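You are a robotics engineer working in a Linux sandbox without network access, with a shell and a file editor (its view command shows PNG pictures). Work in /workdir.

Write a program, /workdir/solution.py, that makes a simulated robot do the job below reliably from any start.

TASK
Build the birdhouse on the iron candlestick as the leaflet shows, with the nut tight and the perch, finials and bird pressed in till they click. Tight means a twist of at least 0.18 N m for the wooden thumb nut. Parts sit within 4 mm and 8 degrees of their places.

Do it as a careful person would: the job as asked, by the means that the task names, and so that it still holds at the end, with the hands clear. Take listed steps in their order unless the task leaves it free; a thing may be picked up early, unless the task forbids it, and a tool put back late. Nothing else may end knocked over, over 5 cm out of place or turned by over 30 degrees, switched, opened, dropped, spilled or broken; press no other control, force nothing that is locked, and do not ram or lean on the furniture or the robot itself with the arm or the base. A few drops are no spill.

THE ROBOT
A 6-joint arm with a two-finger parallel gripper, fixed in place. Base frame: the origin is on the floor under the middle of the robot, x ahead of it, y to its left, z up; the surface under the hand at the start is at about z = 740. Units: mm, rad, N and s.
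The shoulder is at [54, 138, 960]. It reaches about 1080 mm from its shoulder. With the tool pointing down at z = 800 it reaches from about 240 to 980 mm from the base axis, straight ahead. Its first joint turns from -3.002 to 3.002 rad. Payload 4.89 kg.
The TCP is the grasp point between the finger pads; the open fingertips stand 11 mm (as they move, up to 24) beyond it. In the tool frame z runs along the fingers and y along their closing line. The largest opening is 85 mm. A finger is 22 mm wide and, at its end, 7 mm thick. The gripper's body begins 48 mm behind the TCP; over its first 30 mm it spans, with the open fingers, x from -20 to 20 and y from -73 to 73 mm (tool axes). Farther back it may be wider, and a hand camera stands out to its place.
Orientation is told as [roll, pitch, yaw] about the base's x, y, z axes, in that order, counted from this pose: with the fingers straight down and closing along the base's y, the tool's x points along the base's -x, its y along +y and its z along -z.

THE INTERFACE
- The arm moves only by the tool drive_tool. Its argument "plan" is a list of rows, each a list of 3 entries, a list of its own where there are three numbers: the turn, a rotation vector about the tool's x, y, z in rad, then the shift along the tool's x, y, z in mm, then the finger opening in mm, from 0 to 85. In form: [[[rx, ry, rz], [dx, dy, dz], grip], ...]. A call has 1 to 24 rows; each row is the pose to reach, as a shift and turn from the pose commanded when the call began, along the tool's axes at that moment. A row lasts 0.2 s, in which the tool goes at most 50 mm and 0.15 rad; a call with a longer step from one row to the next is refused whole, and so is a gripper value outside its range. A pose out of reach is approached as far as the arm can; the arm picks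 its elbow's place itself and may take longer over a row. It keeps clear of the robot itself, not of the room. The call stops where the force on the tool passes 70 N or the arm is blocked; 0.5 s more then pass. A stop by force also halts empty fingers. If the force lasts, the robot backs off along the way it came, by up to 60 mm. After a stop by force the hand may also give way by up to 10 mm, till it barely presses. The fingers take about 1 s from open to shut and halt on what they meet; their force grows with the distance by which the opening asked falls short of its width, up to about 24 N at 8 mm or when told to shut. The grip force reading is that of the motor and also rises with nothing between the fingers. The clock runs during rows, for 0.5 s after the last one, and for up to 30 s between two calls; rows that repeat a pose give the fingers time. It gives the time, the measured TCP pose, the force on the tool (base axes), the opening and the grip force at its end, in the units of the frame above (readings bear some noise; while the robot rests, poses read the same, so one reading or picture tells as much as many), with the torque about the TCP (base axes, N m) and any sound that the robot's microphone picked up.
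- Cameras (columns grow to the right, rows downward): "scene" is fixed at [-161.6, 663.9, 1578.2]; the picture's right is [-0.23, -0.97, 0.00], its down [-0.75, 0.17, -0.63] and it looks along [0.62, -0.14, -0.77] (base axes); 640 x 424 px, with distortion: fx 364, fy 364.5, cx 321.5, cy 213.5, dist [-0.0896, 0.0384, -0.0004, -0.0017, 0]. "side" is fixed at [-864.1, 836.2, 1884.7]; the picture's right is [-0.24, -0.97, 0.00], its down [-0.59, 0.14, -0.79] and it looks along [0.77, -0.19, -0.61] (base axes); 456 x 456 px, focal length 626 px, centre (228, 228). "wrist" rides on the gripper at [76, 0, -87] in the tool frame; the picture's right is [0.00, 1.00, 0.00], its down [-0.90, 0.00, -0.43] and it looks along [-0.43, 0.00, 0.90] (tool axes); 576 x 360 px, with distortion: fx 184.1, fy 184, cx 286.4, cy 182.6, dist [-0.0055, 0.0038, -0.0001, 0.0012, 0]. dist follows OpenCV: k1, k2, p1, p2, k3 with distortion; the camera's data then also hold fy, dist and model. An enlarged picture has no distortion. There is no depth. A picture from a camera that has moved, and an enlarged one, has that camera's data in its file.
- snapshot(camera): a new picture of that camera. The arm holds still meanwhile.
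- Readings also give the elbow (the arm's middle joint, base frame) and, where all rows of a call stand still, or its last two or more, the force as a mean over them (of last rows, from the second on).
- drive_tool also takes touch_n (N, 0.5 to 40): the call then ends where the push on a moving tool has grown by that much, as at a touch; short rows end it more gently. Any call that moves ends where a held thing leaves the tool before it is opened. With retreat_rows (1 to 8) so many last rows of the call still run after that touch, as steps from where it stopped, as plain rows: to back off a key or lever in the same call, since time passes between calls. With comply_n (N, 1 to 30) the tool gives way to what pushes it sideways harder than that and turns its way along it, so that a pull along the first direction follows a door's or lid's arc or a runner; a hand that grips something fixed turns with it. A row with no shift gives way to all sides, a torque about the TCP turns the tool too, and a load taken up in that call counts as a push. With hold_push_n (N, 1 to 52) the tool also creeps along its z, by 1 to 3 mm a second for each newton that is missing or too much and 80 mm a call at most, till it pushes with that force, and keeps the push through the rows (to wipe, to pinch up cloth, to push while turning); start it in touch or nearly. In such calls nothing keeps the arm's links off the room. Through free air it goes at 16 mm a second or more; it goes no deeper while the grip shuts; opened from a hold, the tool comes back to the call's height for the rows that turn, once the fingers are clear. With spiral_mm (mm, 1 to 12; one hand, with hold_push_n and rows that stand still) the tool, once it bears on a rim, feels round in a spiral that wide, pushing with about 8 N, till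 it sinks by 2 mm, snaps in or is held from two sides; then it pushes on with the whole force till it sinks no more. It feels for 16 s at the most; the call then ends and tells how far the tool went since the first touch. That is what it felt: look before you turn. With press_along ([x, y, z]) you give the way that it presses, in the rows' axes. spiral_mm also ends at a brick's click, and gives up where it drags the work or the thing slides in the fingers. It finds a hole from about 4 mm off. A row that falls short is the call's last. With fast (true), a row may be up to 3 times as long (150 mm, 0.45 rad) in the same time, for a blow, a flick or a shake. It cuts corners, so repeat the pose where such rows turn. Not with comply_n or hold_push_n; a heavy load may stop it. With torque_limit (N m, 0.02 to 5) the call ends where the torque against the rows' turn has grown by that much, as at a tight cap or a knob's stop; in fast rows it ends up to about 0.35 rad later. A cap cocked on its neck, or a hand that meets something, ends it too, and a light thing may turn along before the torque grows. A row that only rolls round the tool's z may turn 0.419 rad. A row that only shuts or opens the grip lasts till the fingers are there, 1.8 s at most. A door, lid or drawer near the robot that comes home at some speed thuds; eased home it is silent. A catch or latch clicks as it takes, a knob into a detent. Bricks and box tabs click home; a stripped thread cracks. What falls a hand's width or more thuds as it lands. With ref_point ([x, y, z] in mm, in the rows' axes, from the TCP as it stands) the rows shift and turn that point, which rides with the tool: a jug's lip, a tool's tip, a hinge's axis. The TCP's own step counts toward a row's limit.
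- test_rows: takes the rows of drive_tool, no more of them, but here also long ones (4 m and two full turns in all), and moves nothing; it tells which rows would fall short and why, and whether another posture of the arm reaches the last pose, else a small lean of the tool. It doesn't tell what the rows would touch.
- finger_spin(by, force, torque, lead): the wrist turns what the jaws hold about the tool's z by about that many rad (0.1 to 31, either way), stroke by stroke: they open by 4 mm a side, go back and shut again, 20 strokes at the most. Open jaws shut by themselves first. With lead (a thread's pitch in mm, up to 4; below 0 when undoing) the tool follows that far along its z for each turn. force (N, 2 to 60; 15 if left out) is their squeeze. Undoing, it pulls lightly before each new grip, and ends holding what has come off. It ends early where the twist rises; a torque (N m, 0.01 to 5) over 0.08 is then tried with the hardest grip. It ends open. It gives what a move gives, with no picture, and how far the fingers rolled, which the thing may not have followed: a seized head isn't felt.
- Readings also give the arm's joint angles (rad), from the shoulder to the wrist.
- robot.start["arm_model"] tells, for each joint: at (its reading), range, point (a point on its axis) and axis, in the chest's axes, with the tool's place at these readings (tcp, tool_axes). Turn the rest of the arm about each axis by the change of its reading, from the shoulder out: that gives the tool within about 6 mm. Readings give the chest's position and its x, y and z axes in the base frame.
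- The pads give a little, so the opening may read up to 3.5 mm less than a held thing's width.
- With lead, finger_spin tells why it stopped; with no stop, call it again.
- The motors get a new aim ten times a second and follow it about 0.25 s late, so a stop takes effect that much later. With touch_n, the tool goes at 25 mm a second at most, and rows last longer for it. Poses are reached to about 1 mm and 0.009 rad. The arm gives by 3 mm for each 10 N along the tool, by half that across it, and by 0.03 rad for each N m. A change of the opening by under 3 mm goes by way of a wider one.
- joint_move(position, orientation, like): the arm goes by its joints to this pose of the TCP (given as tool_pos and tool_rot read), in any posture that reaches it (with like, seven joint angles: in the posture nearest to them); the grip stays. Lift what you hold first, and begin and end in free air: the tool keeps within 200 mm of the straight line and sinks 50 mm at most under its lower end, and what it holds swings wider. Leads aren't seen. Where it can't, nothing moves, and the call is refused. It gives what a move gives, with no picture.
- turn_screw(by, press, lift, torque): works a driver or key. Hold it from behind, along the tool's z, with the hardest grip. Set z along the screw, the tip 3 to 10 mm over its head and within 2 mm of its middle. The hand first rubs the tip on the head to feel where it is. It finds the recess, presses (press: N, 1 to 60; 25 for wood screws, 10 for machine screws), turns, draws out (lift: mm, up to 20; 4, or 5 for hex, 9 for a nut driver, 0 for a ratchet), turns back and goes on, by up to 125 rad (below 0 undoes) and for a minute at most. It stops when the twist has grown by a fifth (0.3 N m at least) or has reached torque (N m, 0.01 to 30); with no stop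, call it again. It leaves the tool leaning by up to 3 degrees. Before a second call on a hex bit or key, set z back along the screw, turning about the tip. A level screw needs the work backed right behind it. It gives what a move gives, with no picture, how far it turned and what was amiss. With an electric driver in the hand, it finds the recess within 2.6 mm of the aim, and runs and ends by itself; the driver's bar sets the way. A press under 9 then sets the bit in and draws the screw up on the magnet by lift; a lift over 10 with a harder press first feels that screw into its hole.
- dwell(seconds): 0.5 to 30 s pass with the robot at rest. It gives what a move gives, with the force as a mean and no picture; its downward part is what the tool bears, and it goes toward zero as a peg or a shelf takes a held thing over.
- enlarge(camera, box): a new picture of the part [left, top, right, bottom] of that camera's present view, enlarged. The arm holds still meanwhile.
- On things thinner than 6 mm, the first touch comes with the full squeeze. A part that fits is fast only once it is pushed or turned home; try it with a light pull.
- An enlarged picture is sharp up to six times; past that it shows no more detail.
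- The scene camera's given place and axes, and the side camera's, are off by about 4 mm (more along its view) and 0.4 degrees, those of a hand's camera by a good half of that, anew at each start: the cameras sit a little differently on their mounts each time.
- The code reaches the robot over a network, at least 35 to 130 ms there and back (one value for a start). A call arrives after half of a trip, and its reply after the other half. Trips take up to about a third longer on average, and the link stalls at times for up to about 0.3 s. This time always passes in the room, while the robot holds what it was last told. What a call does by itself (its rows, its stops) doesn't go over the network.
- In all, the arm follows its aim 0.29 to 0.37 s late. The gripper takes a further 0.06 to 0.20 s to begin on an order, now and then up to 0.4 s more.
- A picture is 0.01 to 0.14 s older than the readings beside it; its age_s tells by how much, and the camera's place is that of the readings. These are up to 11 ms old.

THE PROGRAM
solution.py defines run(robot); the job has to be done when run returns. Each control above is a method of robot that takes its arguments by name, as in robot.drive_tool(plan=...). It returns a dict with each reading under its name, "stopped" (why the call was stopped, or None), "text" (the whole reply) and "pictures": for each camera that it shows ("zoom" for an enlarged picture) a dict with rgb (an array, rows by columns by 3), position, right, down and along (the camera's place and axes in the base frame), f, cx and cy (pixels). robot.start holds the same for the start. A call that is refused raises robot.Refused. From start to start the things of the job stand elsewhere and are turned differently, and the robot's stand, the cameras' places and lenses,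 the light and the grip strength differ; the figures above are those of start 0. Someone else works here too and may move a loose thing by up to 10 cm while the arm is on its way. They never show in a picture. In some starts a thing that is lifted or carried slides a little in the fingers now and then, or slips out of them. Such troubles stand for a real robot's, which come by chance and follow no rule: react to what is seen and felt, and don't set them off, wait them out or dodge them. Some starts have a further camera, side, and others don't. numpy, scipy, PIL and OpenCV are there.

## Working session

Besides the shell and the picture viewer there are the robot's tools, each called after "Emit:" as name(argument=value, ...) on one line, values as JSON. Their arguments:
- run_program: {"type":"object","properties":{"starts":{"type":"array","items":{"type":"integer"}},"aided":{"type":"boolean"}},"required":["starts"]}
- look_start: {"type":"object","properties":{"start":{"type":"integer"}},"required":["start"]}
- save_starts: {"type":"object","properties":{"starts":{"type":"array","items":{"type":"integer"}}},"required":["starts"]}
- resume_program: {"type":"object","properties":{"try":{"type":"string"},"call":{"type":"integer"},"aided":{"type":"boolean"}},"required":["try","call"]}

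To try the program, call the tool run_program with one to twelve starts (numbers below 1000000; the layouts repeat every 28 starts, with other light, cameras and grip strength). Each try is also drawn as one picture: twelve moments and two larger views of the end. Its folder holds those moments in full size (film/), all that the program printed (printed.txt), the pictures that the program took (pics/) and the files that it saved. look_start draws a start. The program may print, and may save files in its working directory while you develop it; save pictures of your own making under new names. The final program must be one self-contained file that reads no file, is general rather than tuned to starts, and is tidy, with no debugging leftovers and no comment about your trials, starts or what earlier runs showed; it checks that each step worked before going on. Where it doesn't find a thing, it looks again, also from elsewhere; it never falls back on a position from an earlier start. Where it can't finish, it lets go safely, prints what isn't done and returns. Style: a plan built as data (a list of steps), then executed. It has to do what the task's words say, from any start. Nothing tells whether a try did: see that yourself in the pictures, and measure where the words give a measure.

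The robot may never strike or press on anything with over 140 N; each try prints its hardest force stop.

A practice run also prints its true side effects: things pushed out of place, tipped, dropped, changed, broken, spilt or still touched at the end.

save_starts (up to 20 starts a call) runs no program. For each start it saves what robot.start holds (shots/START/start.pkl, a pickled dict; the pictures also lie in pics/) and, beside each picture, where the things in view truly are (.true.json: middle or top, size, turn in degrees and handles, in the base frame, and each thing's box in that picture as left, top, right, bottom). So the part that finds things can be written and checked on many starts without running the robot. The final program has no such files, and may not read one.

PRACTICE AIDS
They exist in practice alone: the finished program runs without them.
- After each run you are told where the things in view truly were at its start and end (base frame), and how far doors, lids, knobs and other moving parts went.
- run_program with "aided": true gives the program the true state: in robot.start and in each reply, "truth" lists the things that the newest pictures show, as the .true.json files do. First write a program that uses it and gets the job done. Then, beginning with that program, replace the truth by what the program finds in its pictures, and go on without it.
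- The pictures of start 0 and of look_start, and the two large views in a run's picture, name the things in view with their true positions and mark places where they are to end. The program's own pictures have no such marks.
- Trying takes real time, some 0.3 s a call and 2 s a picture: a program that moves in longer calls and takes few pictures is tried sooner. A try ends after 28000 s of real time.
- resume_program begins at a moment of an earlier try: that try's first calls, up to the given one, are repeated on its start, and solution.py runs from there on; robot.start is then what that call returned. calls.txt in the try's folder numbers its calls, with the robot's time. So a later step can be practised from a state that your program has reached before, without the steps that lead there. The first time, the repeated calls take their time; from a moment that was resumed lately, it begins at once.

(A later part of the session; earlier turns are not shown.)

```bash
cd /workdir && ls && wc -l src/*.py dev/harness.py dev/log.py && cat mk.sh && cat src/a_geometry.py src/b_kit.py
```

```text
__pycache__
dev
mk.sh
mont.py
pics
runs
shots
solution.py
src
start0
   206 src/a_geometry.py
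   189 src/b_kit.py
   384 src/c_vision.py
   127 src/d_arm.py
   322 src/e_plan.py
   544 src/f_build.py
    51 dev/harness.py
    88 dev/log.py
  1911 total
#!/bin/sh
cd /workdir; cat src/*.py dev/harness.py dev/log.py "$@" > solution.py && python3 -m py_compile solution.py
"""Builds the birdhouse on the iron candlestick, as its leaflet shows.

Lengths are in mm and forces in N. Angles are in degrees, except for joint angles and rotation vectors.
"""
import collections
import functools
import itertools
import math
from dataclasses import dataclass, replace

import cv2
import numpy as np
from scipy.spatial import ConvexHull
from scipy.spatial.transform import Rotation


class Trouble(Exception):
    """Something did not work, and may be tried again."""


class Failure(Exception):
    """The job cannot be finished."""


# ---------------------------------------------------------------- poses and shapes

class Pose:
    """A rigid placement. pose @ pose composes; pose @ points places the points."""

    def __init__(self, p=(0, 0, 0), R=np.eye(3)):
        self.p, self.R = np.array(p, float), np.array(R, float)

    def __matmul__(self, other):
        if isinstance(other, Pose):
            return Pose(self.R @ other.p + self.p, self.R @ other.R)
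        return np.asarray(other, float) @ self.R.T + self.p

    def inverse(self):
        return Pose(-self.R.T @ self.p, self.R.T)

    def moved(self, shift):
        return Pose(self.p + shift, self.R)

    def rotvec(self):
        return Rotation.from_matrix(self.R).as_rotvec()

    def angle(self):
        return math.degrees(np.linalg.norm(self.rotvec()))

    def yaw(self):
        return math.degrees(math.atan2(self.R[1, 0], self.R[0, 0]))

    def towards(self, other, share):
        step = self.inverse() @ other
        return self @ twist(np.r_[step.p, step.rotvec()] * share)


def twist(x):
    return Pose(x[:3], Rotation.from_rotvec(x[3:]).as_matrix())


def turn(axis, degrees):
    return Pose(R=Rotation.from_euler(axis, degrees, degrees=True).as_matrix())


def about(frame, motion):
    """A motion that is given in a frame, in the base frame."""
    return frame @ motion @ frame.inverse()


def at(x=0.0, y=0.0, z=0.0, yaw=0.0):
    return Pose((x, y, z), turn("z", yaw).R)


X, Y, Z = np.eye(3)
DOWN = Pose(R=np.diag([-1.0, 1.0, -1.0]))


def box(x0, x1, y0, y1, z0, z1):
    return np.array(list(itertools.product((x0, x1), (y0, y1), (z0, z1))), float)


def plate(outline, y0, y1):
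    """An (x, z) outline, drawn out along y."""
    return np.array([(x, y, z) for x, z in outline for y in (y0, y1)], float)


def lathe(*profile, sides=20):
    """A (radius, z) profile, turned round z."""
    a = np.arange(sides) * 2 * np.pi / sides
    return np.concatenate([np.c_[r * np.cos(a), r * np.sin(a), np.full(sides, z)] for r, z in profile])


def egg(x, z, length, width, height, pitch=0.0):
    ball = lathe(*[(math.sin(u), math.cos(u)) for u in np.linspace(0.1, np.pi - 0.1, 10)], sides=16)
    return at(x, 0, z) @ turn("y", -pitch) @ (ball[:, [2, 0, 1]] * [length, width, height])


def slot(x, y, length, width):
    """The rim of a slot in the plane z = 0, with that plane's normal."""
    corners = [(-1, -1), (1, -1), (1, 1), (-1, 1)]
    return np.array([(x + i * length / 2, y + j * width / 2, 0) for i, j in corners]), Z


def bore(pose, radius):
    """The rim of a round hole in the xy plane of a pose, with that plane's normal."""
    return pose @ lathe((radius, 0)), pose.R[:, 2]


class Shape:
    """A union of convex solids, with the rims of its holes and points along all its edges."""

    def __init__(self, solids, rims=(), colour=None, step=2.5):
        self.solids, self.colour, self.planes, edges = solids, colour, [], []
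        for points in solids:
            hull = ConvexHull(points)
            normal, corner = hull.equations[:, :3], hull.simplices
            self.planes.append(np.unique(hull.equations.round(5), axis=0))
            i, k = np.nonzero(hull.neighbors > np.arange(len(normal))[:, None])
            j = hull.neighbors[i, k]
            rows = np.c_[points[corner[i, (k + 1) % 3]], points[corner[i, (k + 2) % 3]], normal[i], normal[j]]
            edges.append(rows[(normal[i] * normal[j]).sum(1) < 0.99999])
        edges += [np.c_[loop, np.roll(loop, -1, 0), np.tile(n, (len(loop), 2))] for loop, n in rims]
        start, end, left, right = np.split(np.concatenate(edges), 4, axis=1)
        length = np.linalg.norm(end - start, axis=1)
        count = np.maximum(1, np.round(length / step)).astype(int)
        e = np.repeat(np.arange(len(count)), count)
        along = (np.arange(len(e)) - np.repeat(np.cumsum(count) - count, count) + 0.5) / count[e]
        self.points = start[e] + along[:, None] * (end - start)[e]
        self.tangent = ((end - start) / length[:, None])[e]
        self.weight = np.minimum(1, (length / count)[e] / step)
        self.left, self.right = left[e], right[e]
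        bend = (self.left * self.right).sum(1)
        self.sharp = (bend < 0.8) | (bend > 0.999999)
        self.corners = np.concatenate(solids)
        self.low, self.high = self.corners.min(0), self.corners.max(0)
        self.middle, self.radius = (self.low + self.high) / 2, np.linalg.norm(self.high - self.low) / 2

    def inner(self):
        """Points spread evenly through the shape."""
        points = np.random.default_rng(0).uniform(self.low, self.high, (3000, 3))
        return points[self.depths(points) < -1.5][:60]

    def centre(self):
        """The centre of mass."""
        points = np.random.default_rng(0).uniform(self.low, self.high, (20000, 3))
        return points[self.depths(points) < 0].mean(0)

    def depths(self, points):
        """How far outside each point lies."""
        return np.min([(points @ planes[:, :3].T + planes[:, 3]).max(1) for planes in self.planes], axis=0)

    def hides(self, points, eye, margin):
        """Which points lie behind this shape, grown by the margin, as seen from the eye."""
        hidden = np.zeros(len(points), bool)
        ray = points - eye
        aside = np.linalg.norm(np.cross(ray, self.middle - eye), axis=1)
        near = np.nonzero(aside < (self.radius + 3) * np.linalg.norm(ray, axis=1))[0]
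        for planes in self.planes if len(near) else ():
            a = points[near] @ planes[:, :3].T + planes[:, 3] - margin
            b = planes[:, :3] @ eye + planes[:, 3] - margin
            cut = a / np.where(a == b, 1e-9, a - b)
            enter = np.where((a > 0) & (b <= 0), cut, 0).max(1)
            leave = np.where((a <= 0) & (b > 0), cut, 1).min(1)
            hidden[near] |= (enter < leave) & ~((a > 0) & (b > 0)).any(1)
        return hidden

    def outline(self, eye):
        """The edge points that show from the eye."""
        ray = eye - self.points
        a, b = (ray * self.left).sum(1) > 0, (ray * self.right).sum(1) > 0
        shown = np.nonzero((a != b) | (self.sharp & a & b))[0]
        return shown[~self.hides(self.points[shown], eye, -0.15)]

    def distance(self, points, far):
        """How near the nearest of the points is, up to far."""
        points = points[((points > self.low - far) & (points < self.high + far)).all(1)]
        return self.depths(points).min(initial=far)


@dataclass(eq=False)
class Thing:
    name: str
    shape: Shape
    pose: Pose

    def moved(self, motion):
        return Thing(self.name, self.shape, motion @ self.pose)

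    def middle(self):
        return self.pose @ self.shape.middle

    def corners(self):
        return self.pose @ self.shape.corners

    def gap(self, other, far):
        """The room between two things, up to far."""
        if np.linalg.norm(self.middle() - other.middle()) > self.shape.radius + other.shape.radius + far:
            return far
        relative = self.pose.inverse() @ other.pose
        return min(self.shape.distance(relative @ other.shape.points, far),
                   other.shape.distance(relative.inverse() @ self.shape.points, far))


# ---------------------------------------------------------------- the kit

GABLE_Y, WALL_X, PICKET_Y, PICKET_XS = 42.0, 40.0, -94.0, (19.0, -19.0, 41.0, -41.0, 63.0, -63.0)
PERCH_Z, PEAK_Z, RIDGE_Z, FINIAL_Y = 41.0, 122.0, 92.0, 50.0
TABLE_Z, SEAT_Z, STUD_Z = 740.0, 86.7, 95.0
PEG = lathe((4, 0), (4, -11), sides=12)


def gable(*rims):
    """Origin: the middle of the lower edge. The cleats that guide the walls are on the +y side."""
    cleats = [plate([(x + s * 3.5, 1), (x + s * 11.5, 1), (x + s * 11.5, 61.6), (x + s * 6.5, 61.6),
                     (x + s * 3.5, 56)], 6.01, 11) for x in (-WALL_X, WALL_X) for s in (-1, 1)]
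    board = plate([(-52, 0), (52, 0), (52, 70), (0, PEAK_Z), (-52, 70)], -6, 6)
    shape = Shape([board, box(-25, 25, -6, 6, -11, -0.01), *cleats], rims, "red")
    shape.inner = np.array([(x, y, z) for x, y, z in shape.inner if z > 62 or (abs(x) < 27 and z > 0)])
    return shape


CANDLESTICK = Shape([box(-62, 62, -62, 62, 0, 8.7), lathe((46, 8.71), (46, 14), (12, 30), sides=32),
                     lathe((36, 68), (36, 74.7), sides=32), box(-10.9, 10.9, -10.9, 10.9, 74.71, 84.1),
                     lathe((4, 84.11), (4, STUD_Z), sides=12)], colour="black")
FLOOR = Shape([box(-76, 76, -104.5, 60.5, -12, 0), box(-20, 20, -71.5, -55, 0.01, 15)],
              [slot(0, 0, 24.8, 24.8), slot(0, GABLE_Y, 53.5, 15), slot(0, -GABLE_Y, 53.5, 15),
               *[slot(x, PICKET_Y, 17.4, 9.1) for x in PICKET_XS]], "green")
NUT = Shape([lathe((16.9, 0.7), (16.6, 16.8), sides=32)], [bore(at(z=0.7) @ turn("x", 180), 4.3)], "brown")
BACK_GABLE = gable()
FRONT_GABLE = gable(bore(at(0, -6, 74.7) @ turn("x", 90), 15), bore(at(0, 6, 74.7) @ turn("x", -90), 15),
                    bore(at(0, -6, PERCH_Z) @ turn("x", 90), 6))
WALL = Shape([box(-35.3, 35.3, -3, 3, 0, 77)], colour="red")
PICKET = Shape([plate([(-7, 0), (7, 0), (7, 43), (0, 52), (-7, 43)], -3, 3)], colour="white")
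ROOF = Shape([box(-9.55, 9.55, -64, 64, 68, RIDGE_Z),
              *[plate([(s * 0.01, 65.6), (s * 65.6, 0), (s * 69.4, 3.8), (s * 3.8, 69.4)], -64, 64) for s in (-1, 1)]],
             [bore(at(0, y, RIDGE_Z), 5.8) for y in (-FINIAL_Y, 0, FINIAL_Y)], "grey")
FINIAL = Shape([lathe((8.1, 0.01), (8.1, 3.7), (5, 6.6)), lathe((5, 6.61), (8.5, 11.8), (8.5, 21.6), (2.8, 28.4)),
                lathe((2.8, 28.41), (0.65, 34.5)), PEG], colour="white")
PERCH = Shape([lathe((6.6, 0.01), (6.6, 2.6), (5, 5.3)), lathe((5, 5.31), (5, 28.6)),
               lathe((5, 28.61), (8, 30), (8, 36.4), (4.5, 39.6), (1, 40)), PEG], colour="pine")
BIRD = Shape([egg(1.7, 20.8, 20, 11.5, 11.5, 14.3), egg(15.9, 33.6, 8, 8, 8), egg(-20.5, 24.1, 13.5, 4, 3.6, -19.5),
              at(0, 0, 33.6) @ turn("y", 90) @ lathe((2.2, 24.1), (0.2, 30.3), sides=8),
              lathe((6.8, 0.01), (6.8, 3)), lathe((2.5, 3.01), (2.5, 12), sides=12), PEG], colour="blue")
LEAFLET = Shape([np.array([(x, y, z) for x in (-211, 211) for y, z in ((0, 0), (149, 263), (191, 0))])], colour="white")


def holder(length, width, height, rims):
    return Shape([box(-length / 2, length / 2, -width / 2, width / 2, 0, height)],
                 [(loop + Z * height, normal) for loop, normal in rims])


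PICKET_ROWS = list(itertools.product((-24, 24), (-50, 0, 50)))
GABLE_RACK = holder(270, 60, 19.5, [slot(x, 0, 53.5, 15) for x in (-72, 72)])
WALL_RACK = holder(210, 54, 20, [slot(x, 0, 74, 9.1) for x in (-54, 54)])
PICKET_RACK = holder(90, 150, 18, [slot(x, y, 17.4, 9.1) for x, y in PICKET_ROWS])
TRAY = holder(90, 150, 21.5, [bore(at(x, y), 5.8) for x in (-24, 24) for y in (-40, 40)])

# What stands together on the table: (name, shape, pose), the thing that carries the others first.
GROUPS = [
    [("gable rack", GABLE_RACK, at()), ("front gable", FRONT_GABLE, at(72, 0, 19.6)),
     ("back gable", BACK_GABLE, at(-72, 0, 19.6))],
    [("wall rack", WALL_RACK, at()), ("wall 1", WALL, at(-54, 0, 6)), ("wall 2", WALL, at(54, 0, 6))],
    [("leaflet", LEAFLET, at())],
    [("floor", FLOOR, at(z=12))],
    [("candlestick", CANDLESTICK, at())],
    [("roof", ROOF, at())],
    [("picket rack", PICKET_RACK, at()),
     *[(f"picket {i + 1}", PICKET, at(x, y, 6.5)) for i, (x, y) in enumerate(PICKET_ROWS)]],
    [("tray", TRAY, at()), ("perch", PERCH, at(-24, -40, 22)), ("finial 1", FINIAL, at(24, -40, 22)),
     ("finial 2", FINIAL, at(-24, 40, 22)), ("bird", BIRD, at(24, 40, 22, 90))],
    [("nut", NUT, at())],
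]

# The motions that leave a part as it was.
ROUND, HALF_TURNS = [at(yaw=a) for a in range(0, 360, 30)], [at(), at(yaw=180)]
SYMMETRIES = {FLOOR: [at()], FRONT_GABLE: [at()], BACK_GABLE: [at()], BIRD: [at()], PICKET: HALF_TURNS, ROOF: HALF_TURNS,
              WALL: HALF_TURNS + [at(z=77) @ turn(axis, 180) for axis in "xy"], NUT: ROUND, FINIAL: ROUND, PERCH: ROUND}


def squared(shape, pose):
    """The same pose; for a round part that is not upright, with its y axis level."""
    if SYMMETRIES.get(shape) is not ROUND or abs(pose.R[2, 2]) > 0.98:
        return pose
    return pose @ at(yaw=math.degrees(math.atan2(pose.R[2, 1], pose.R[2, 0])))


def misplacement(thing, goal):
    """How far a thing's middle is from where it would be in the goal pose, and by how much it is turned."""
    errors = [(goal @ same).inverse() @ thing.pose for same in SYMMETRIES.get(thing.shape, [Pose()])]
    error = min(errors, key=Pose.angle)
    angle = math.degrees(math.acos(min(1, error.R[2, 2]))) if SYMMETRIES.get(thing.shape) is ROUND else error.angle()
    return math.dist(error @ thing.shape.middle, thing.shape.middle), angle


@functools.cache
def rests(shape):
    """The poses in which a part can rest on the plane z = 0 with its centre over the origin, the lowest first."""
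    planes, poses = ConvexHull(shape.corners).equations, []
    heights = -(planes[:, :3] @ shape.centre + planes[:, 3])
    for height, down in zip(np.sort(heights), planes[np.argsort(heights), :3]):
        stable = (planes[:, :3] @ (shape.centre + height * down) + planes[:, 3]).max() < 0.01
        if stable and all((pose @ same).R[2] @ down > -0.9 for pose in poses for same in SYMMETRIES[shape]):
            lying = squared(shape, Pose(R=Rotation.align_vectors([-Z], [down])[0].as_matrix()))
            poses.append(lying.moved(Z * height - lying @ shape.centre))
    return poses


# ---------------------------------------------------------------- the robot's build

SHOULDER = np.array([60.0, 0.0, 960.0])
UPPER_ARM, FOREARM, WRIST_SIDE, WRIST_OUT, WRIST_TO_TCP = 425.0, 392.0, 134.0, 100.0, 242.0
ROLL_LIMIT = 2.98
CAMERA_MOUNT = at(75.6, 0, -87.5) @ turn("y", -25.5) @ turn("z", 90)


def fingertip(opening):
    """How far the fingertips stand beyond the TCP."""
    return math.sqrt(57.15 ** 2 - (opening / 2 - 5.6) ** 2) - 32.9


def pads(opening):
    tip = fingertip(opening)
    half = [(11, tip - 37.5), (11, tip - 4), (9.8, tip - 1.2), (7, tip)]
    outline = [(s * x, z) for x, z in half for s in (-1, 1)]
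    return [plate(outline, s * opening / 2, s * (opening / 2 + 6.6)) for s in (-1, 1)]


@functools.cache
def hand_shape(opening):
    """The gripper and its camera in the tool frame."""
    def link(half_width, side, *joints, radius=6.5):
        return np.array([(x, side * (y + radius * math.cos(a)), z + radius * math.sin(a)) for y, z in joints
                         for a in np.arange(8) * np.pi / 4 for x in (-half_width, half_width)])

    inner, tip = opening / 2, fingertip(opening)
    swing = math.asin((inner - 5.6) / 57.15) - 0.70
    knuckle = (30.6 + 31.8 * math.cos(swing + 0.13), -83.4 - 31.8 * math.sin(swing + 0.13))
    solids = [lathe((38, -78), (42, -150), (42, -200), sides=12), box(-20, 20, -38, 38, -78, -62),
              box(-56, -38, -17, 17, -135, -70), CAMERA_MOUNT @ box(-19, 19, -19, 19, -32, -8), *pads(opening)]
    for side in (-1, 1):
        solids += [link(7.5, side, (inner + 6.5, tip - 30), (inner + 7.8, tip - 45), (inner + 25.7, tip - 51)),
                   link(19.5, side, (inner + 7.8, tip - 45), (12.7, -77)),
                   link(13.5, side, (inner + 25.7, tip - 51), knuckle, (30.6, -83.4))]
    return Shape(solids, step=4)


def hand_at(tool, opening):
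    return Thing("hand", hand_shape(round(min(85, max(1, opening)))), tool)


def joints_for(tool):
    """The six joint angles for a tool pose, and how much farther the arm could stretch."""
    axis = tool.R[:, 2]
    wrist = tool.p - WRIST_TO_TCP * axis - SHOULDER
    pan = math.atan2(wrist[1], wrist[0]) - math.asin(WRIST_SIDE / max(WRIST_SIDE, math.hypot(*wrist[:2])))
    out, side = np.array([math.cos(pan), math.sin(pan), 0]), np.array([-math.sin(pan), math.cos(pan), 0])
    link = np.cross(axis, side)
    bend = math.atan2(np.linalg.norm(link), axis @ side)
    link /= np.linalg.norm(link) + 1e-12
    x, z = (wrist - WRIST_OUT * link) @ out, (wrist - WRIST_OUT * link)[2]
    elbow = math.acos(np.clip((x * x + z * z - UPPER_ARM ** 2 - FOREARM ** 2) / (2 * UPPER_ARM * FOREARM), -1, 1))
    lift = math.atan2(x, z) - math.atan2(FOREARM * math.sin(elbow), UPPER_ARM + FOREARM * math.cos(elbow))
    pitch = lift + elbow + math.atan2(link[2], link @ out)
    roll = math.atan2(link @ tool.R[:, 1], -link @ tool.R[:, 0])
    return np.array([pan, lift, elbow, pitch, bend, roll]), UPPER_ARM + FOREARM - math.hypot(x, z)


def arm_at(joints):
    """The tool pose for six joint angles, and points along the wrist and the forearm."""
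    pan, lift, elbow, pitch, bend, roll = joints
    out, side = np.array([math.cos(pan), math.sin(pan), 0]), np.array([-math.sin(pan), math.cos(pan), 0])
    fore = math.sin(lift + elbow) * out + math.cos(lift + elbow) * Z
    end = SHOULDER + UPPER_ARM * (math.sin(lift) * out + math.cos(lift) * Z) + FOREARM * fore
    link = math.cos(pitch - lift - elbow) * out + math.sin(pitch - lift - elbow) * Z
    wrist = end + WRIST_SIDE * side + WRIST_OUT * link
    axis = math.cos(bend) * side + math.sin(bend) * np.cross(side, link)
    x = -math.cos(roll) * link - math.sin(roll) * np.cross(axis, link)
    points = [wrist, wrist - WRIST_OUT * link, end + WRIST_SIDE / 2 * side, *[end - d * fore for d in (0, 80, 160, 240)]]
    return Pose(wrist + WRIST_TO_TCP * axis, np.c_[x, np.cross(axis, x), axis]), np.array(points)


def reachable(tool, spare=3.0):
    joints, slack = joints_for(tool)
    return slack >= spare and abs(joints[5]) < ROLL_LIMIT and 0.35 < joints[4] < np.pi - 0.35


def polar(point):
    """Radius and bearing of a point about the arm's base."""
    x, y = np.asarray(point)[:2] - SHOULDER[:2]
    return math.hypot(x, y), math.degrees(math.atan2(y, x))
```

```bash
cd /workdir && head -c 29000 src/c_vision.py
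```

```text
# ---------------------------------------------------------------- seeing

# log(red / green), log(blue / green) and log brightness: of the table's wood, and of each colour against the wood.
WOOD = (0.27, -0.39, 4.6)
TONES = {"green": (-0.39, 0.05, 0.0), "black": (-0.16, 0.27, -0.8), "brown": (0.07, 0.05, -0.35),
         "grey": (-0.23, 0.32, -0.1), "red": (0.73, 0.19, -0.6), "white": (-0.15, 0.21, 0.25),
         "pine": (0.02, -0.03, 0.1), "blue": (-0.6, 0.65, 0.05), "wood": (0, 0, 0)}


class View:
    """An undistorted picture with its camera's pose, and the hand as it stood."""

    def __init__(self, rgb, focal, centre, camera, hand):
        self.rgb, self.focal, self.centre, self.camera, self.hand = rgb, focal, np.array(centre), camera, hand

    def smooth(self):
        return cv2.GaussianBlur(self.rgb.astype(np.float32), (0, 0), 0.7)

    def pixels(self, local):
        return local[..., :2] / np.maximum(local[..., 2:], 1) * self.focal + self.centre

    def project(self, points):
        return self.pixels(self.camera.inverse() @ points)

    def contains(self, pixels):
        return ((pixels > 2) & (pixels < np.array(self.rgb.shape[1::-1]) - 3)).all(-1)

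    def in_sight(self, points, others, owner=None):
        """Which points lie in the picture with nothing before them but the thing that they belong to."""
        local = self.camera.inverse() @ points
        seen = self.contains(self.pixels(local)) & (local[:, 2] > 20)
        for other in (self.hand, *others):
            if other.name != owner:
                back, margin = other.pose.inverse(), 1 if other is self.hand and owner != "fingers" else -0.8
                seen[seen] = ~other.shape.hides(back @ points[seen], back @ self.camera.p, margin)
        return seen

    def shown(self, thing, others):
        """The edge points of a thing that are in sight."""
        index = thing.shape.outline(thing.pose.inverse() @ self.camera.p)
        return index[self.in_sight(thing.pose @ thing.shape.points[index], others, thing.name)]

    def tones(self):
        red, green, blue = np.moveaxis(np.log(self.smooth + 6), 2, 0)
        tones = np.stack([red - green, blue - green, (red + green + blue) / 3], axis=2)
        some = tones[::4, ::4]
        wooden = (abs(some - WOOD) < (0.15, 0.2, 0.8)).all(2)
        off_middle = np.linalg.norm(np.argwhere(wooden) - np.array(wooden.shape) / 2, axis=1)
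        wood = some[wooden][np.argsort(off_middle)[:wooden.size // 8]]
        return tones - np.float32(np.median(wood, axis=0) if len(wood) > wooden.size // 12 else WOOD)

    def likeness(self, colour, known=()):
        """How well each pixel fits a colour, from 0 to 1; 0 where a known thing accounts for that colour."""
        tone = np.float32(TONES[colour])
        doubt = np.float32([0.06 + 0.2 * np.hypot(*tone[:2])] * 2 + [0.4])
        likeness = np.exp(-(((self.tones - tone) / doubt) ** 2).sum(2) / 2)
        for thing in (t for t in known if t.shape.colour == colour):
            for solid in thing.shape.solids:
                likeness[self.patch(self.camera.inverse() @ thing.pose @ solid)] = 0
        return likeness

    def coloured(self, things, others):
        """How well the picture shows the colours of the things where they are thought to be."""
        values = []
        for thing in (t for t in things if t.shape.colour):
            points = thing.pose @ thing.shape.inner
            points = points[self.in_sight(points, [*things, *others], thing.name)]
            values += list(lookup(self.likeness(thing.shape.colour), self.project(points)))
        return np.mean(np.minimum(1, 4 * np.array(values))) if values else 0.0

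    def edge_maps(self):
        """For each of eight directions, how clearly an edge runs that way through each pixel."""
        fine = self.smooth - cv2.GaussianBlur(self.smooth, (0, 0), 2.5)
        dx, dy = (cv2.Sobel(fine, -1, *order, scale=0.25) for order in ((1, 0), (0, 1)))
        xx, yy, xy = (dx * dx).sum(2), (dy * dy).sum(2), (dx * dy).sum(2)
        strength, across = (xx + yy) / (xx + yy + 50), np.arctan2(2 * xy, xx - yy) / 2
        return [strength * np.sin(across - k * math.pi / 8) ** 12 for k in range(8)]

    def patch(self, local):
        """The rows and columns of the pixels that a convex solid covers; its corners are in the camera's frame."""
        mask = np.zeros(self.rgb.shape[:2], np.uint8)
        if local[:, 2].min() > 10:
            cv2.fillConvexPoly(mask, cv2.convexHull(np.int32(self.pixels(local).round())), 1)
        return np.nonzero(mask)

    def depth_map(self, things):
        """How far from the camera's plane the nearest of the things lies at each pixel."""
        depth = np.full(self.rgb.shape[:2], 1e4, np.float32)
        for thing in things:
            placed = self.camera.inverse() @ thing.pose
            for solid, planes in zip(thing.shape.solids, thing.shape.planes):
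                rows, columns = self.patch(placed @ solid)
                normals = planes[:, :3] @ placed.R.T
                offsets = planes[:, 3] - normals @ placed.p
                rays = np.c_[(np.c_[columns, rows] - self.centre) / self.focal, np.ones(len(rows))]
                entry = offsets[offsets > 0] / np.maximum(1e-3, -rays @ normals[offsets > 0].T)
                depth[rows, columns] = np.minimum(depth[rows, columns], entry.max(1, initial=0))
        return depth


def lookup(image, pixels, *layer):
    """The values of an image at the nearest pixels, 0 outside it."""
    column, row = np.moveaxis(np.rint(pixels).astype(int), -1, 0)
    inside = (column >= 0) & (row >= 0) & (column < image.shape[-1]) & (row < image.shape[-2])
    return image[(*layer, row * inside, column * inside)] * inside


def sample(image, pixels):
    pixels = pixels.astype(np.float32)
    return cv2.remap(image, pixels[..., 0], pixels[..., 1], cv2.INTER_LINEAR, borderMode=cv2.BORDER_REPLICATE)


class Slack:
    """A small motion that is sought. The spread is the doubt about it, along and about the axes of a frame."""

    def __init__(self, spread):
        self.pose, self.stiffness = Pose(), np.r_[spread[:3], np.radians(spread[3:])] ** -2.0


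class Edges:
    """The edge points of some things that show in a view, paired with edges of the picture.

    The things move by each of the slacks in turn: {slack: the frame that it is given in}.
    """

    def __init__(self, view, things, others, slacks):
        picks = [(thing, view.shown(thing, [*others, *things])) for thing in things]
        self.view, self.slacks = view, slacks
        self.points = np.concatenate([t.pose @ t.shape.points[i] for t, i in picks])
        self.tangent = np.concatenate([t.shape.tangent[i] @ t.pose.R.T for t, i in picks])
        self.length = np.concatenate([t.shape.weight[i] for t, i in picks])

    def to_camera(self):
        motion = self.view.camera.inverse()
        for slack, frame in reversed(self.slacks.items()):
            motion = motion @ about(frame, slack.pose)
        return motion

    def pair(self, reach):
        """Finds the likeliest edge of the picture across each point, within about reach."""
        view, to_camera = self.view, self.to_camera()
        local = to_camera @ self.points
        pixels, self.scale = view.pixels(local), view.focal / local[:, 2]
        along = view.pixels(local + self.tangent @ to_camera.R.T) - pixels
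        size = np.linalg.norm(along, axis=1) + 1e-9
        along /= size[:, None]
        self.normal = along[:, ::-1] * [-1, 1]
        self.expected = self.length * np.minimum(1, size / self.scale)
        span = int(max(3, reach * np.median(self.scale))) + 2
        steps = np.arange(-span, span + 1)
        grid = pixels[:, None] + steps[None, :, None] * self.normal[:, None]
        profile = sum(sample(view.smooth, grid + k * along[:, None]) for k in (-2, 0, 2)) / 3
        slope = np.linalg.norm(profile[:, 2:] - profile[:, :-2], axis=2)
        before, middle, after = slope[:, :-2], slope[:, 1:-1], slope[:, 2:]
        strength = middle * ((middle >= before) & (middle > after))
        offset = steps[2:-2] + np.clip((before - after) / np.minimum(before - 2 * middle + after, -1e-6), -1, 1) / 2
        merit = strength ** 2.5 / (strength ** 2 + 64) * np.exp(-2 * (offset / span) ** 2)
        best = np.arange(len(merit)), merit.argmax(1)
        self.found = pixels + offset[best][:, None] * self.normal
        self.weight = self.expected * strength[best] ** 2 / (strength[best] ** 2 + 25)

    def misfit(self):
        """How far each point lies from its edge in pixels, and how that changes with the slacks."""
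        local = self.to_camera() @ self.points
        error = ((self.view.pixels(local) - self.found) * self.normal).sum(1)
        pull = np.c_[self.normal, -(self.normal * local[:, :2]).sum(1) / local[:, 2]] * self.scale[:, None]
        frames = [frame.inverse() @ self.view.camera for frame in self.slacks.values()]
        return error, np.hstack([np.c_[pull @ f.R.T, np.cross(f @ local, pull @ f.R.T)] for f in frames])

    def borne_out(self):
        """The share of the edges that the picture confirms, the rarer direction counting as much as the other."""
        near = abs(self.misfit()[0]) < np.maximum(1, 0.5 * self.scale)
        found, expected = (np.linalg.det(self.normal.T * w @ self.normal) for w in (self.weight * near, self.expected))
        return math.sqrt(max(0, found) / (expected + 1e-6))


def adjust(sights, reach):
    """Takes up the slacks of some edges till they lie on those of the pictures. Returns the share borne out."""
    sights = [edges for edges in sights if len(edges.points) > 5]
    if not sights:
        return 0.0
    slacks = list(dict.fromkeys(slack for edges in sights for slack in edges.slacks))
    columns = [np.concatenate([6 * slacks.index(slack) + np.arange(6) for slack in e.slacks]) for e in sights]
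    stiffness = np.concatenate([slack.stiffness for slack in slacks])
    x = np.zeros(len(stiffness))
    for width in [*np.geomspace(reach, 0.7, 3 + round(2.5 * math.log(reach / 0.7))), 0.7]:
        for edges in sights:
            edges.pair(width)
        for _ in range(3):
            matrix, vector = np.diag(stiffness), -stiffness * x
            for edges, index in zip(sights, columns):
                error, jacobian = edges.misfit()
                soft = np.maximum(0.6, width * edges.scale / 4)
                weighted = jacobian.T * (edges.weight / (1 + (error / soft) ** 2) ** 2 / (2 * soft) ** 2)
                matrix[np.ix_(index, index)] += weighted @ jacobian
                vector[index] -= weighted @ error
            x += np.linalg.solve(matrix, vector)
            for slack, taken in zip(slacks, x.reshape(-1, 6)):
                slack.pose = twist(taken)
    return np.average([edges.borne_out() for edges in sights], weights=[len(edges.points) for edges in sights])


ON_TABLE = (20, 20, 0.3, 0.1, 0.1, 10)
ROUGHLY_ON_TABLE = (20, 20, 3, 0.5, 0.5, 10)


def fit(things, views, others, frame, spread, reach):
    """Moves things as one body till their edges lie on those in the views. Returns the motion and how well they do."""
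    slack = Slack(spread)
    quality = adjust([Edges(view, things, others, {slack: frame}) for view in views], reach)
    return about(frame, slack.pose), quality


class Clues:
    """What a view shows of some things that are sought, once the known things are accounted for."""

    def __init__(self, view, sought, known, table):
        self.view, self.depth = view, view.depth_map([view.hand, *known])
        self.scale = view.focal / (view.camera.p[2] - table)
        self.colours = {t.shape.colour: view.likeness(t.shape.colour, known) for t in sought if t.shape.colour}
        unexplained = np.ones_like(self.depth)
        for thing in known:
            for point in thing.pose @ thing.shape.points[view.shown(thing, known)]:
                cv2.circle(unexplained, np.int32(view.project(point).round()), 2, 0, -1)
        unexplained *= cv2.erode(self.depth, np.ones((7, 7))) > 140
        blots = [np.ones((2 * round(reach * max(1, self.scale)) + 1,) * 2) for reach in (1, 2, 5)]
        edges = np.array([sum(cv2.dilate(m * unexplained, blot) for blot in blots) / 3 for m in view.edge_maps])
        self.edges = edges - 0.6 * edges.mean(0)

    def place(self, points):
        """The pixels of points, and which of them are in sight."""
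        local = self.view.camera.inverse() @ points
        pixels = self.view.pixels(local)
        return pixels, local[..., 2] < lookup(self.depth, pixels) + 2


def buried(points, things, table):
    """Which points lie well inside one of the things or under the table's top."""
    inside = points[..., 2] < table - 2
    for thing in things:
        local = thing.pose.inverse() @ points
        near = ((local > thing.shape.low) & (local < thing.shape.high)).all(-1)
        inside[near] |= thing.shape.depths(local[near]) < -2
    return inside


class Hunt:
    """Looks for things that move as one body, by how well the colours and edges of some views suit them.

    A trial is a row of six: where the anchor, a point inside the largest thing, goes, and the turn about it.
    """

    def __init__(self, things, views, known, table):
        self.clues, self.known, self.table = [Clues(view, things, known, table) for view in views], known, table
        self.random, self.painted = np.random.default_rng(0), [t for t in things if t.shape.colour]
        key = self.key = max(self.painted, key=lambda t: t.shape.radius)
        self.anchor = key.pose @ min(key.shape.inner, key=lambda point: math.dist(point, key.shape.middle))
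        self.step = np.clip(key.shape.radius / 8, 4, 16)
        edges = np.concatenate([np.c_[t.pose @ t.shape.points - self.anchor, t.shape.tangent @ t.pose.R.T,
                                      t.shape.left @ t.pose.R.T, t.shape.right @ t.pose.R.T, t.shape.sharp]
                                for t in things])
        share = np.concatenate([t.shape.weight * (1 if t.shape.colour else 0.3) for t in things])
        self.edges = np.split(self.random.choice(edges, 400, p=share / share.sum()), [3, 6, 9, 12], 1)

    def rate(self, trials, with_edges):
        spin, spots = Rotation.from_rotvec(-trials[:, 3:]).as_matrix(), trials[:, None, :3]
        inner = {thing: spots + (thing.pose @ thing.shape.inner - self.anchor) @ spin for thing in self.painted}
        colour, edge = np.zeros((2, 2, len(trials)))
        for clues, thing in itertools.product(self.clues, self.painted):
            pixels, seen = clues.place(inner[thing])
            colour += (lookup(clues.colours[thing.shape.colour], pixels) * seen).sum(1), seen.sum(1) + 10
        score = colour[0] / colour[1] * (buried(inner[self.key][:, :20], self.known, self.table).mean(1) < 0.33)
        if not with_edges:
            return score
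        points, tangent, left, right = (vectors @ spin for vectors in self.edges[:4])
        points += spots
        for clues in self.clues:
            a, b = (np.einsum("ijk,ijk->ij", clues.view.camera.p - points, side) > 0 for side in (left, right))
            pixels, seen = clues.place(points)
            seen &= (a != b) | ((self.edges[4].T > 0) & a & b)
            dx, dy = np.moveaxis(clues.view.project(points + tangent) - pixels, 2, 0)
            layer = np.rint(np.arctan2(dy, dx) * 8 / np.pi).astype(int) % 8
            edge += (lookup(clues.edges, pixels, layer) * seen).sum(1), seen.sum(1) + 10
        return np.sqrt(score) * edge[0] / edge[1]

    def best(self, trials, count, apart=0.0, with_edges=True):
        """The best trials, so many steps apart."""
        scores = [self.rate(chunk, with_edges) for chunk in np.array_split(trials, 1 + len(trials) // 500)]
        trials, chosen = trials[np.argsort(-np.concatenate(scores))], []
        turns = Rotation.from_rotvec(trials[:, 3:]).as_quat()
        while apart and len(trials) and len(chosen) < count:
            chosen.append(trials[0])
            keep = ((abs(trials - trials[0])[:, :3].max(1) > apart * self.step)
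                    | (abs(turns @ turns[0]) < math.cos(math.radians(apart * 5))))
            trials, turns = trials[keep], turns[keep]
        return np.array(chosen or trials[:count])

    def improve(self, trials, freedom, scatters, count):
        """Scatters the best trials again and again, along and about the axes that are free."""
        for scatter in scatters:
            trials = self.best(trials, 60, 1 + 2 * scatter)
            more = np.tile(trials, (30, 1))
            noise = self.random.normal(0, scatter, more.shape) * freedom * np.repeat([self.step, 0.17], 3)
            turns = Rotation.from_rotvec(noise[:, 3:]) * Rotation.from_rotvec(more[:, 3:])
            trials = np.r_[trials, np.c_[more[:, :3] + noise[:, :3], turns.as_rotvec()]]
        return self.best(trials, count, 2)

    def motions(self, trials):
        return [twist(trial) @ Pose(-self.anchor) for trial in trials]

    @staticmethod
    def grid(region, heights, step):
        middle, radius = region
        steps = np.arange(-radius, radius, step)
        points = np.stack(np.meshgrid(steps, steps, heights), axis=-1).reshape(-1, 3)
        return points[np.hypot(*points.T[:2]) < radius] + [middle[0], middle[1], 0]

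    def on_table(self, region):
        """The likeliest motions that slide and turn the things over a round region of the table: (middle, radius)."""
        clues, spots = self.clues[0], self.grid(region, self.anchor[2:], self.step)
        colour, size = clues.colours[self.key.shape.colour], (round(4 * self.key.shape.radius * clues.scale),) * 2
        contrast = (colour - cv2.blur(colour, size)) * (cv2.blur(clues.view.likeness("wood"), size) > 0.05)
        pixels, seen = clues.place(spots)
        merit = seen * lookup(contrast, pixels)
        spots = spots[np.argsort(-merit)[:min(1500, (merit > 0.15).sum())]]
        if not len(spots):
            return []
        turned = [np.c_[spots, np.tile(yaw * Z, (len(spots), 1))] for yaw in np.radians(range(0, 360, 10))]
        trials = np.concatenate([self.best(group, 200, with_edges=False) for group in turned])
        return self.motions(self.improve(trials, (1, 1, 0, 0, 0, 1), (0.7, 0.4, 0.2), 10))

    def anywhere(self, region, top):
        """The likeliest motions that leave a single part in any attitude over a round region, up to a height."""
        shape, step, random, count = self.key.shape, self.step, self.random, 5000
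        spots = self.grid(region, np.arange(self.table + 3, top, 1.5 * step), 1.5 * step)
        spots, trials = spots[~buried(spots, self.known, self.table)], []
        merit = np.zeros(len(spots))
        for clues in self.clues:
            width = shape.radius * clues.scale
            clue = (cv2.GaussianBlur(clues.colours[shape.colour], (0, 0), width / 6)
                    * cv2.GaussianBlur(clues.edges.max(0), (0, 0), width / 3))
            pixels, seen = clues.place(spots)
            merit += np.log(np.where(seen, lookup(clue, pixels) + 0.01, 0.04))
        spots, own = spots[np.argsort(-merit)[:5000]], Rotation.from_matrix(self.key.pose.R)
        lying = Rotation.from_matrix([rest.R for rest in rests(shape)]) * own.inv()
        while len(spots) and len(trials) < 6:
            near = np.linalg.norm(spots - spots[0], axis=1) < shape.radius
            yaws = Rotation.from_rotvec(random.uniform(0, 2 * np.pi, (count, 1)) * Z)
            turns = np.r_[(yaws * lying[random.integers(len(lying), size=count)]).as_rotvec(),
                          Rotation.from_quat(random.normal(size=(count, 4))).as_rotvec()]
            places = random.choice(spots[near][:40], 2 * count) + random.normal(0, step / 2, (2 * count, 3))
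            trials.append(self.best(np.c_[places, turns], 2000, with_edges=False))
            spots = spots[~near]
        flips = own * Rotation.from_euler("xy", list(itertools.product((0, 180), range(0, 360, 15))), True) * own.inv()
        trials = [np.c_[np.tile(trial[:3], (len(flips), 1)), (Rotation.from_rotvec(trial[3:]) * flips).as_rotvec()]
                  for trial in self.improve(np.concatenate(trials), 1, (1, 0.7, 0.5), 12)]
        return self.motions(self.improve(np.concatenate(trials), 1, (0.8, 0.6, 0.4, 0.3, 0.2), 30))


def calibrate(groups, views, finger_view, fingers, far, reach):
    """Makes the things on the table, the views of the hand's camera and the far view of the fixed one agree.

    Corrects them all, and returns the correction to the seat of the hand's camera.
    """
    mount, fixed = Slack((3, 3, 3, 0.3, 0.3, 0.3)), Slack((4, 4, 6, 0.5, 0.5, 0.5))
    table = Slack((0.01, 0.01, 3, 0.001, 0.001, 0.001))
    cameras = {view: {mount: view.camera, Slack((0.2, 0.2, 0.2, 0.03, 0.03, 0.03)): view.camera}
               for view in (*views, finger_view)} | {far: {fixed: far.camera}}
    places = [{Slack((10, 10, 0.1, 0.05, 0.05, 3)): group[0].pose, table: Pose()} for group in groups]
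    kit = [thing for group in groups for thing in group]
    adjust([Edges(finger_view, [fingers], [], cameras[finger_view]),
            *[Edges(view, group, kit, place | cameras[view]) for view in (*views, far)
              for group, place in zip(groups, places)]], reach)
    for group, place in zip(groups, places):
        for thing, (slack, frame) in itertools.product(group, place.items()):
            thing.pose = about(frame, slack.pose) @ thing.pose
    for view in cameras:
        view.camera = view.camera @ (fixed if view is far else mount).pose.inverse()
    return mount.pose.inverse()
```

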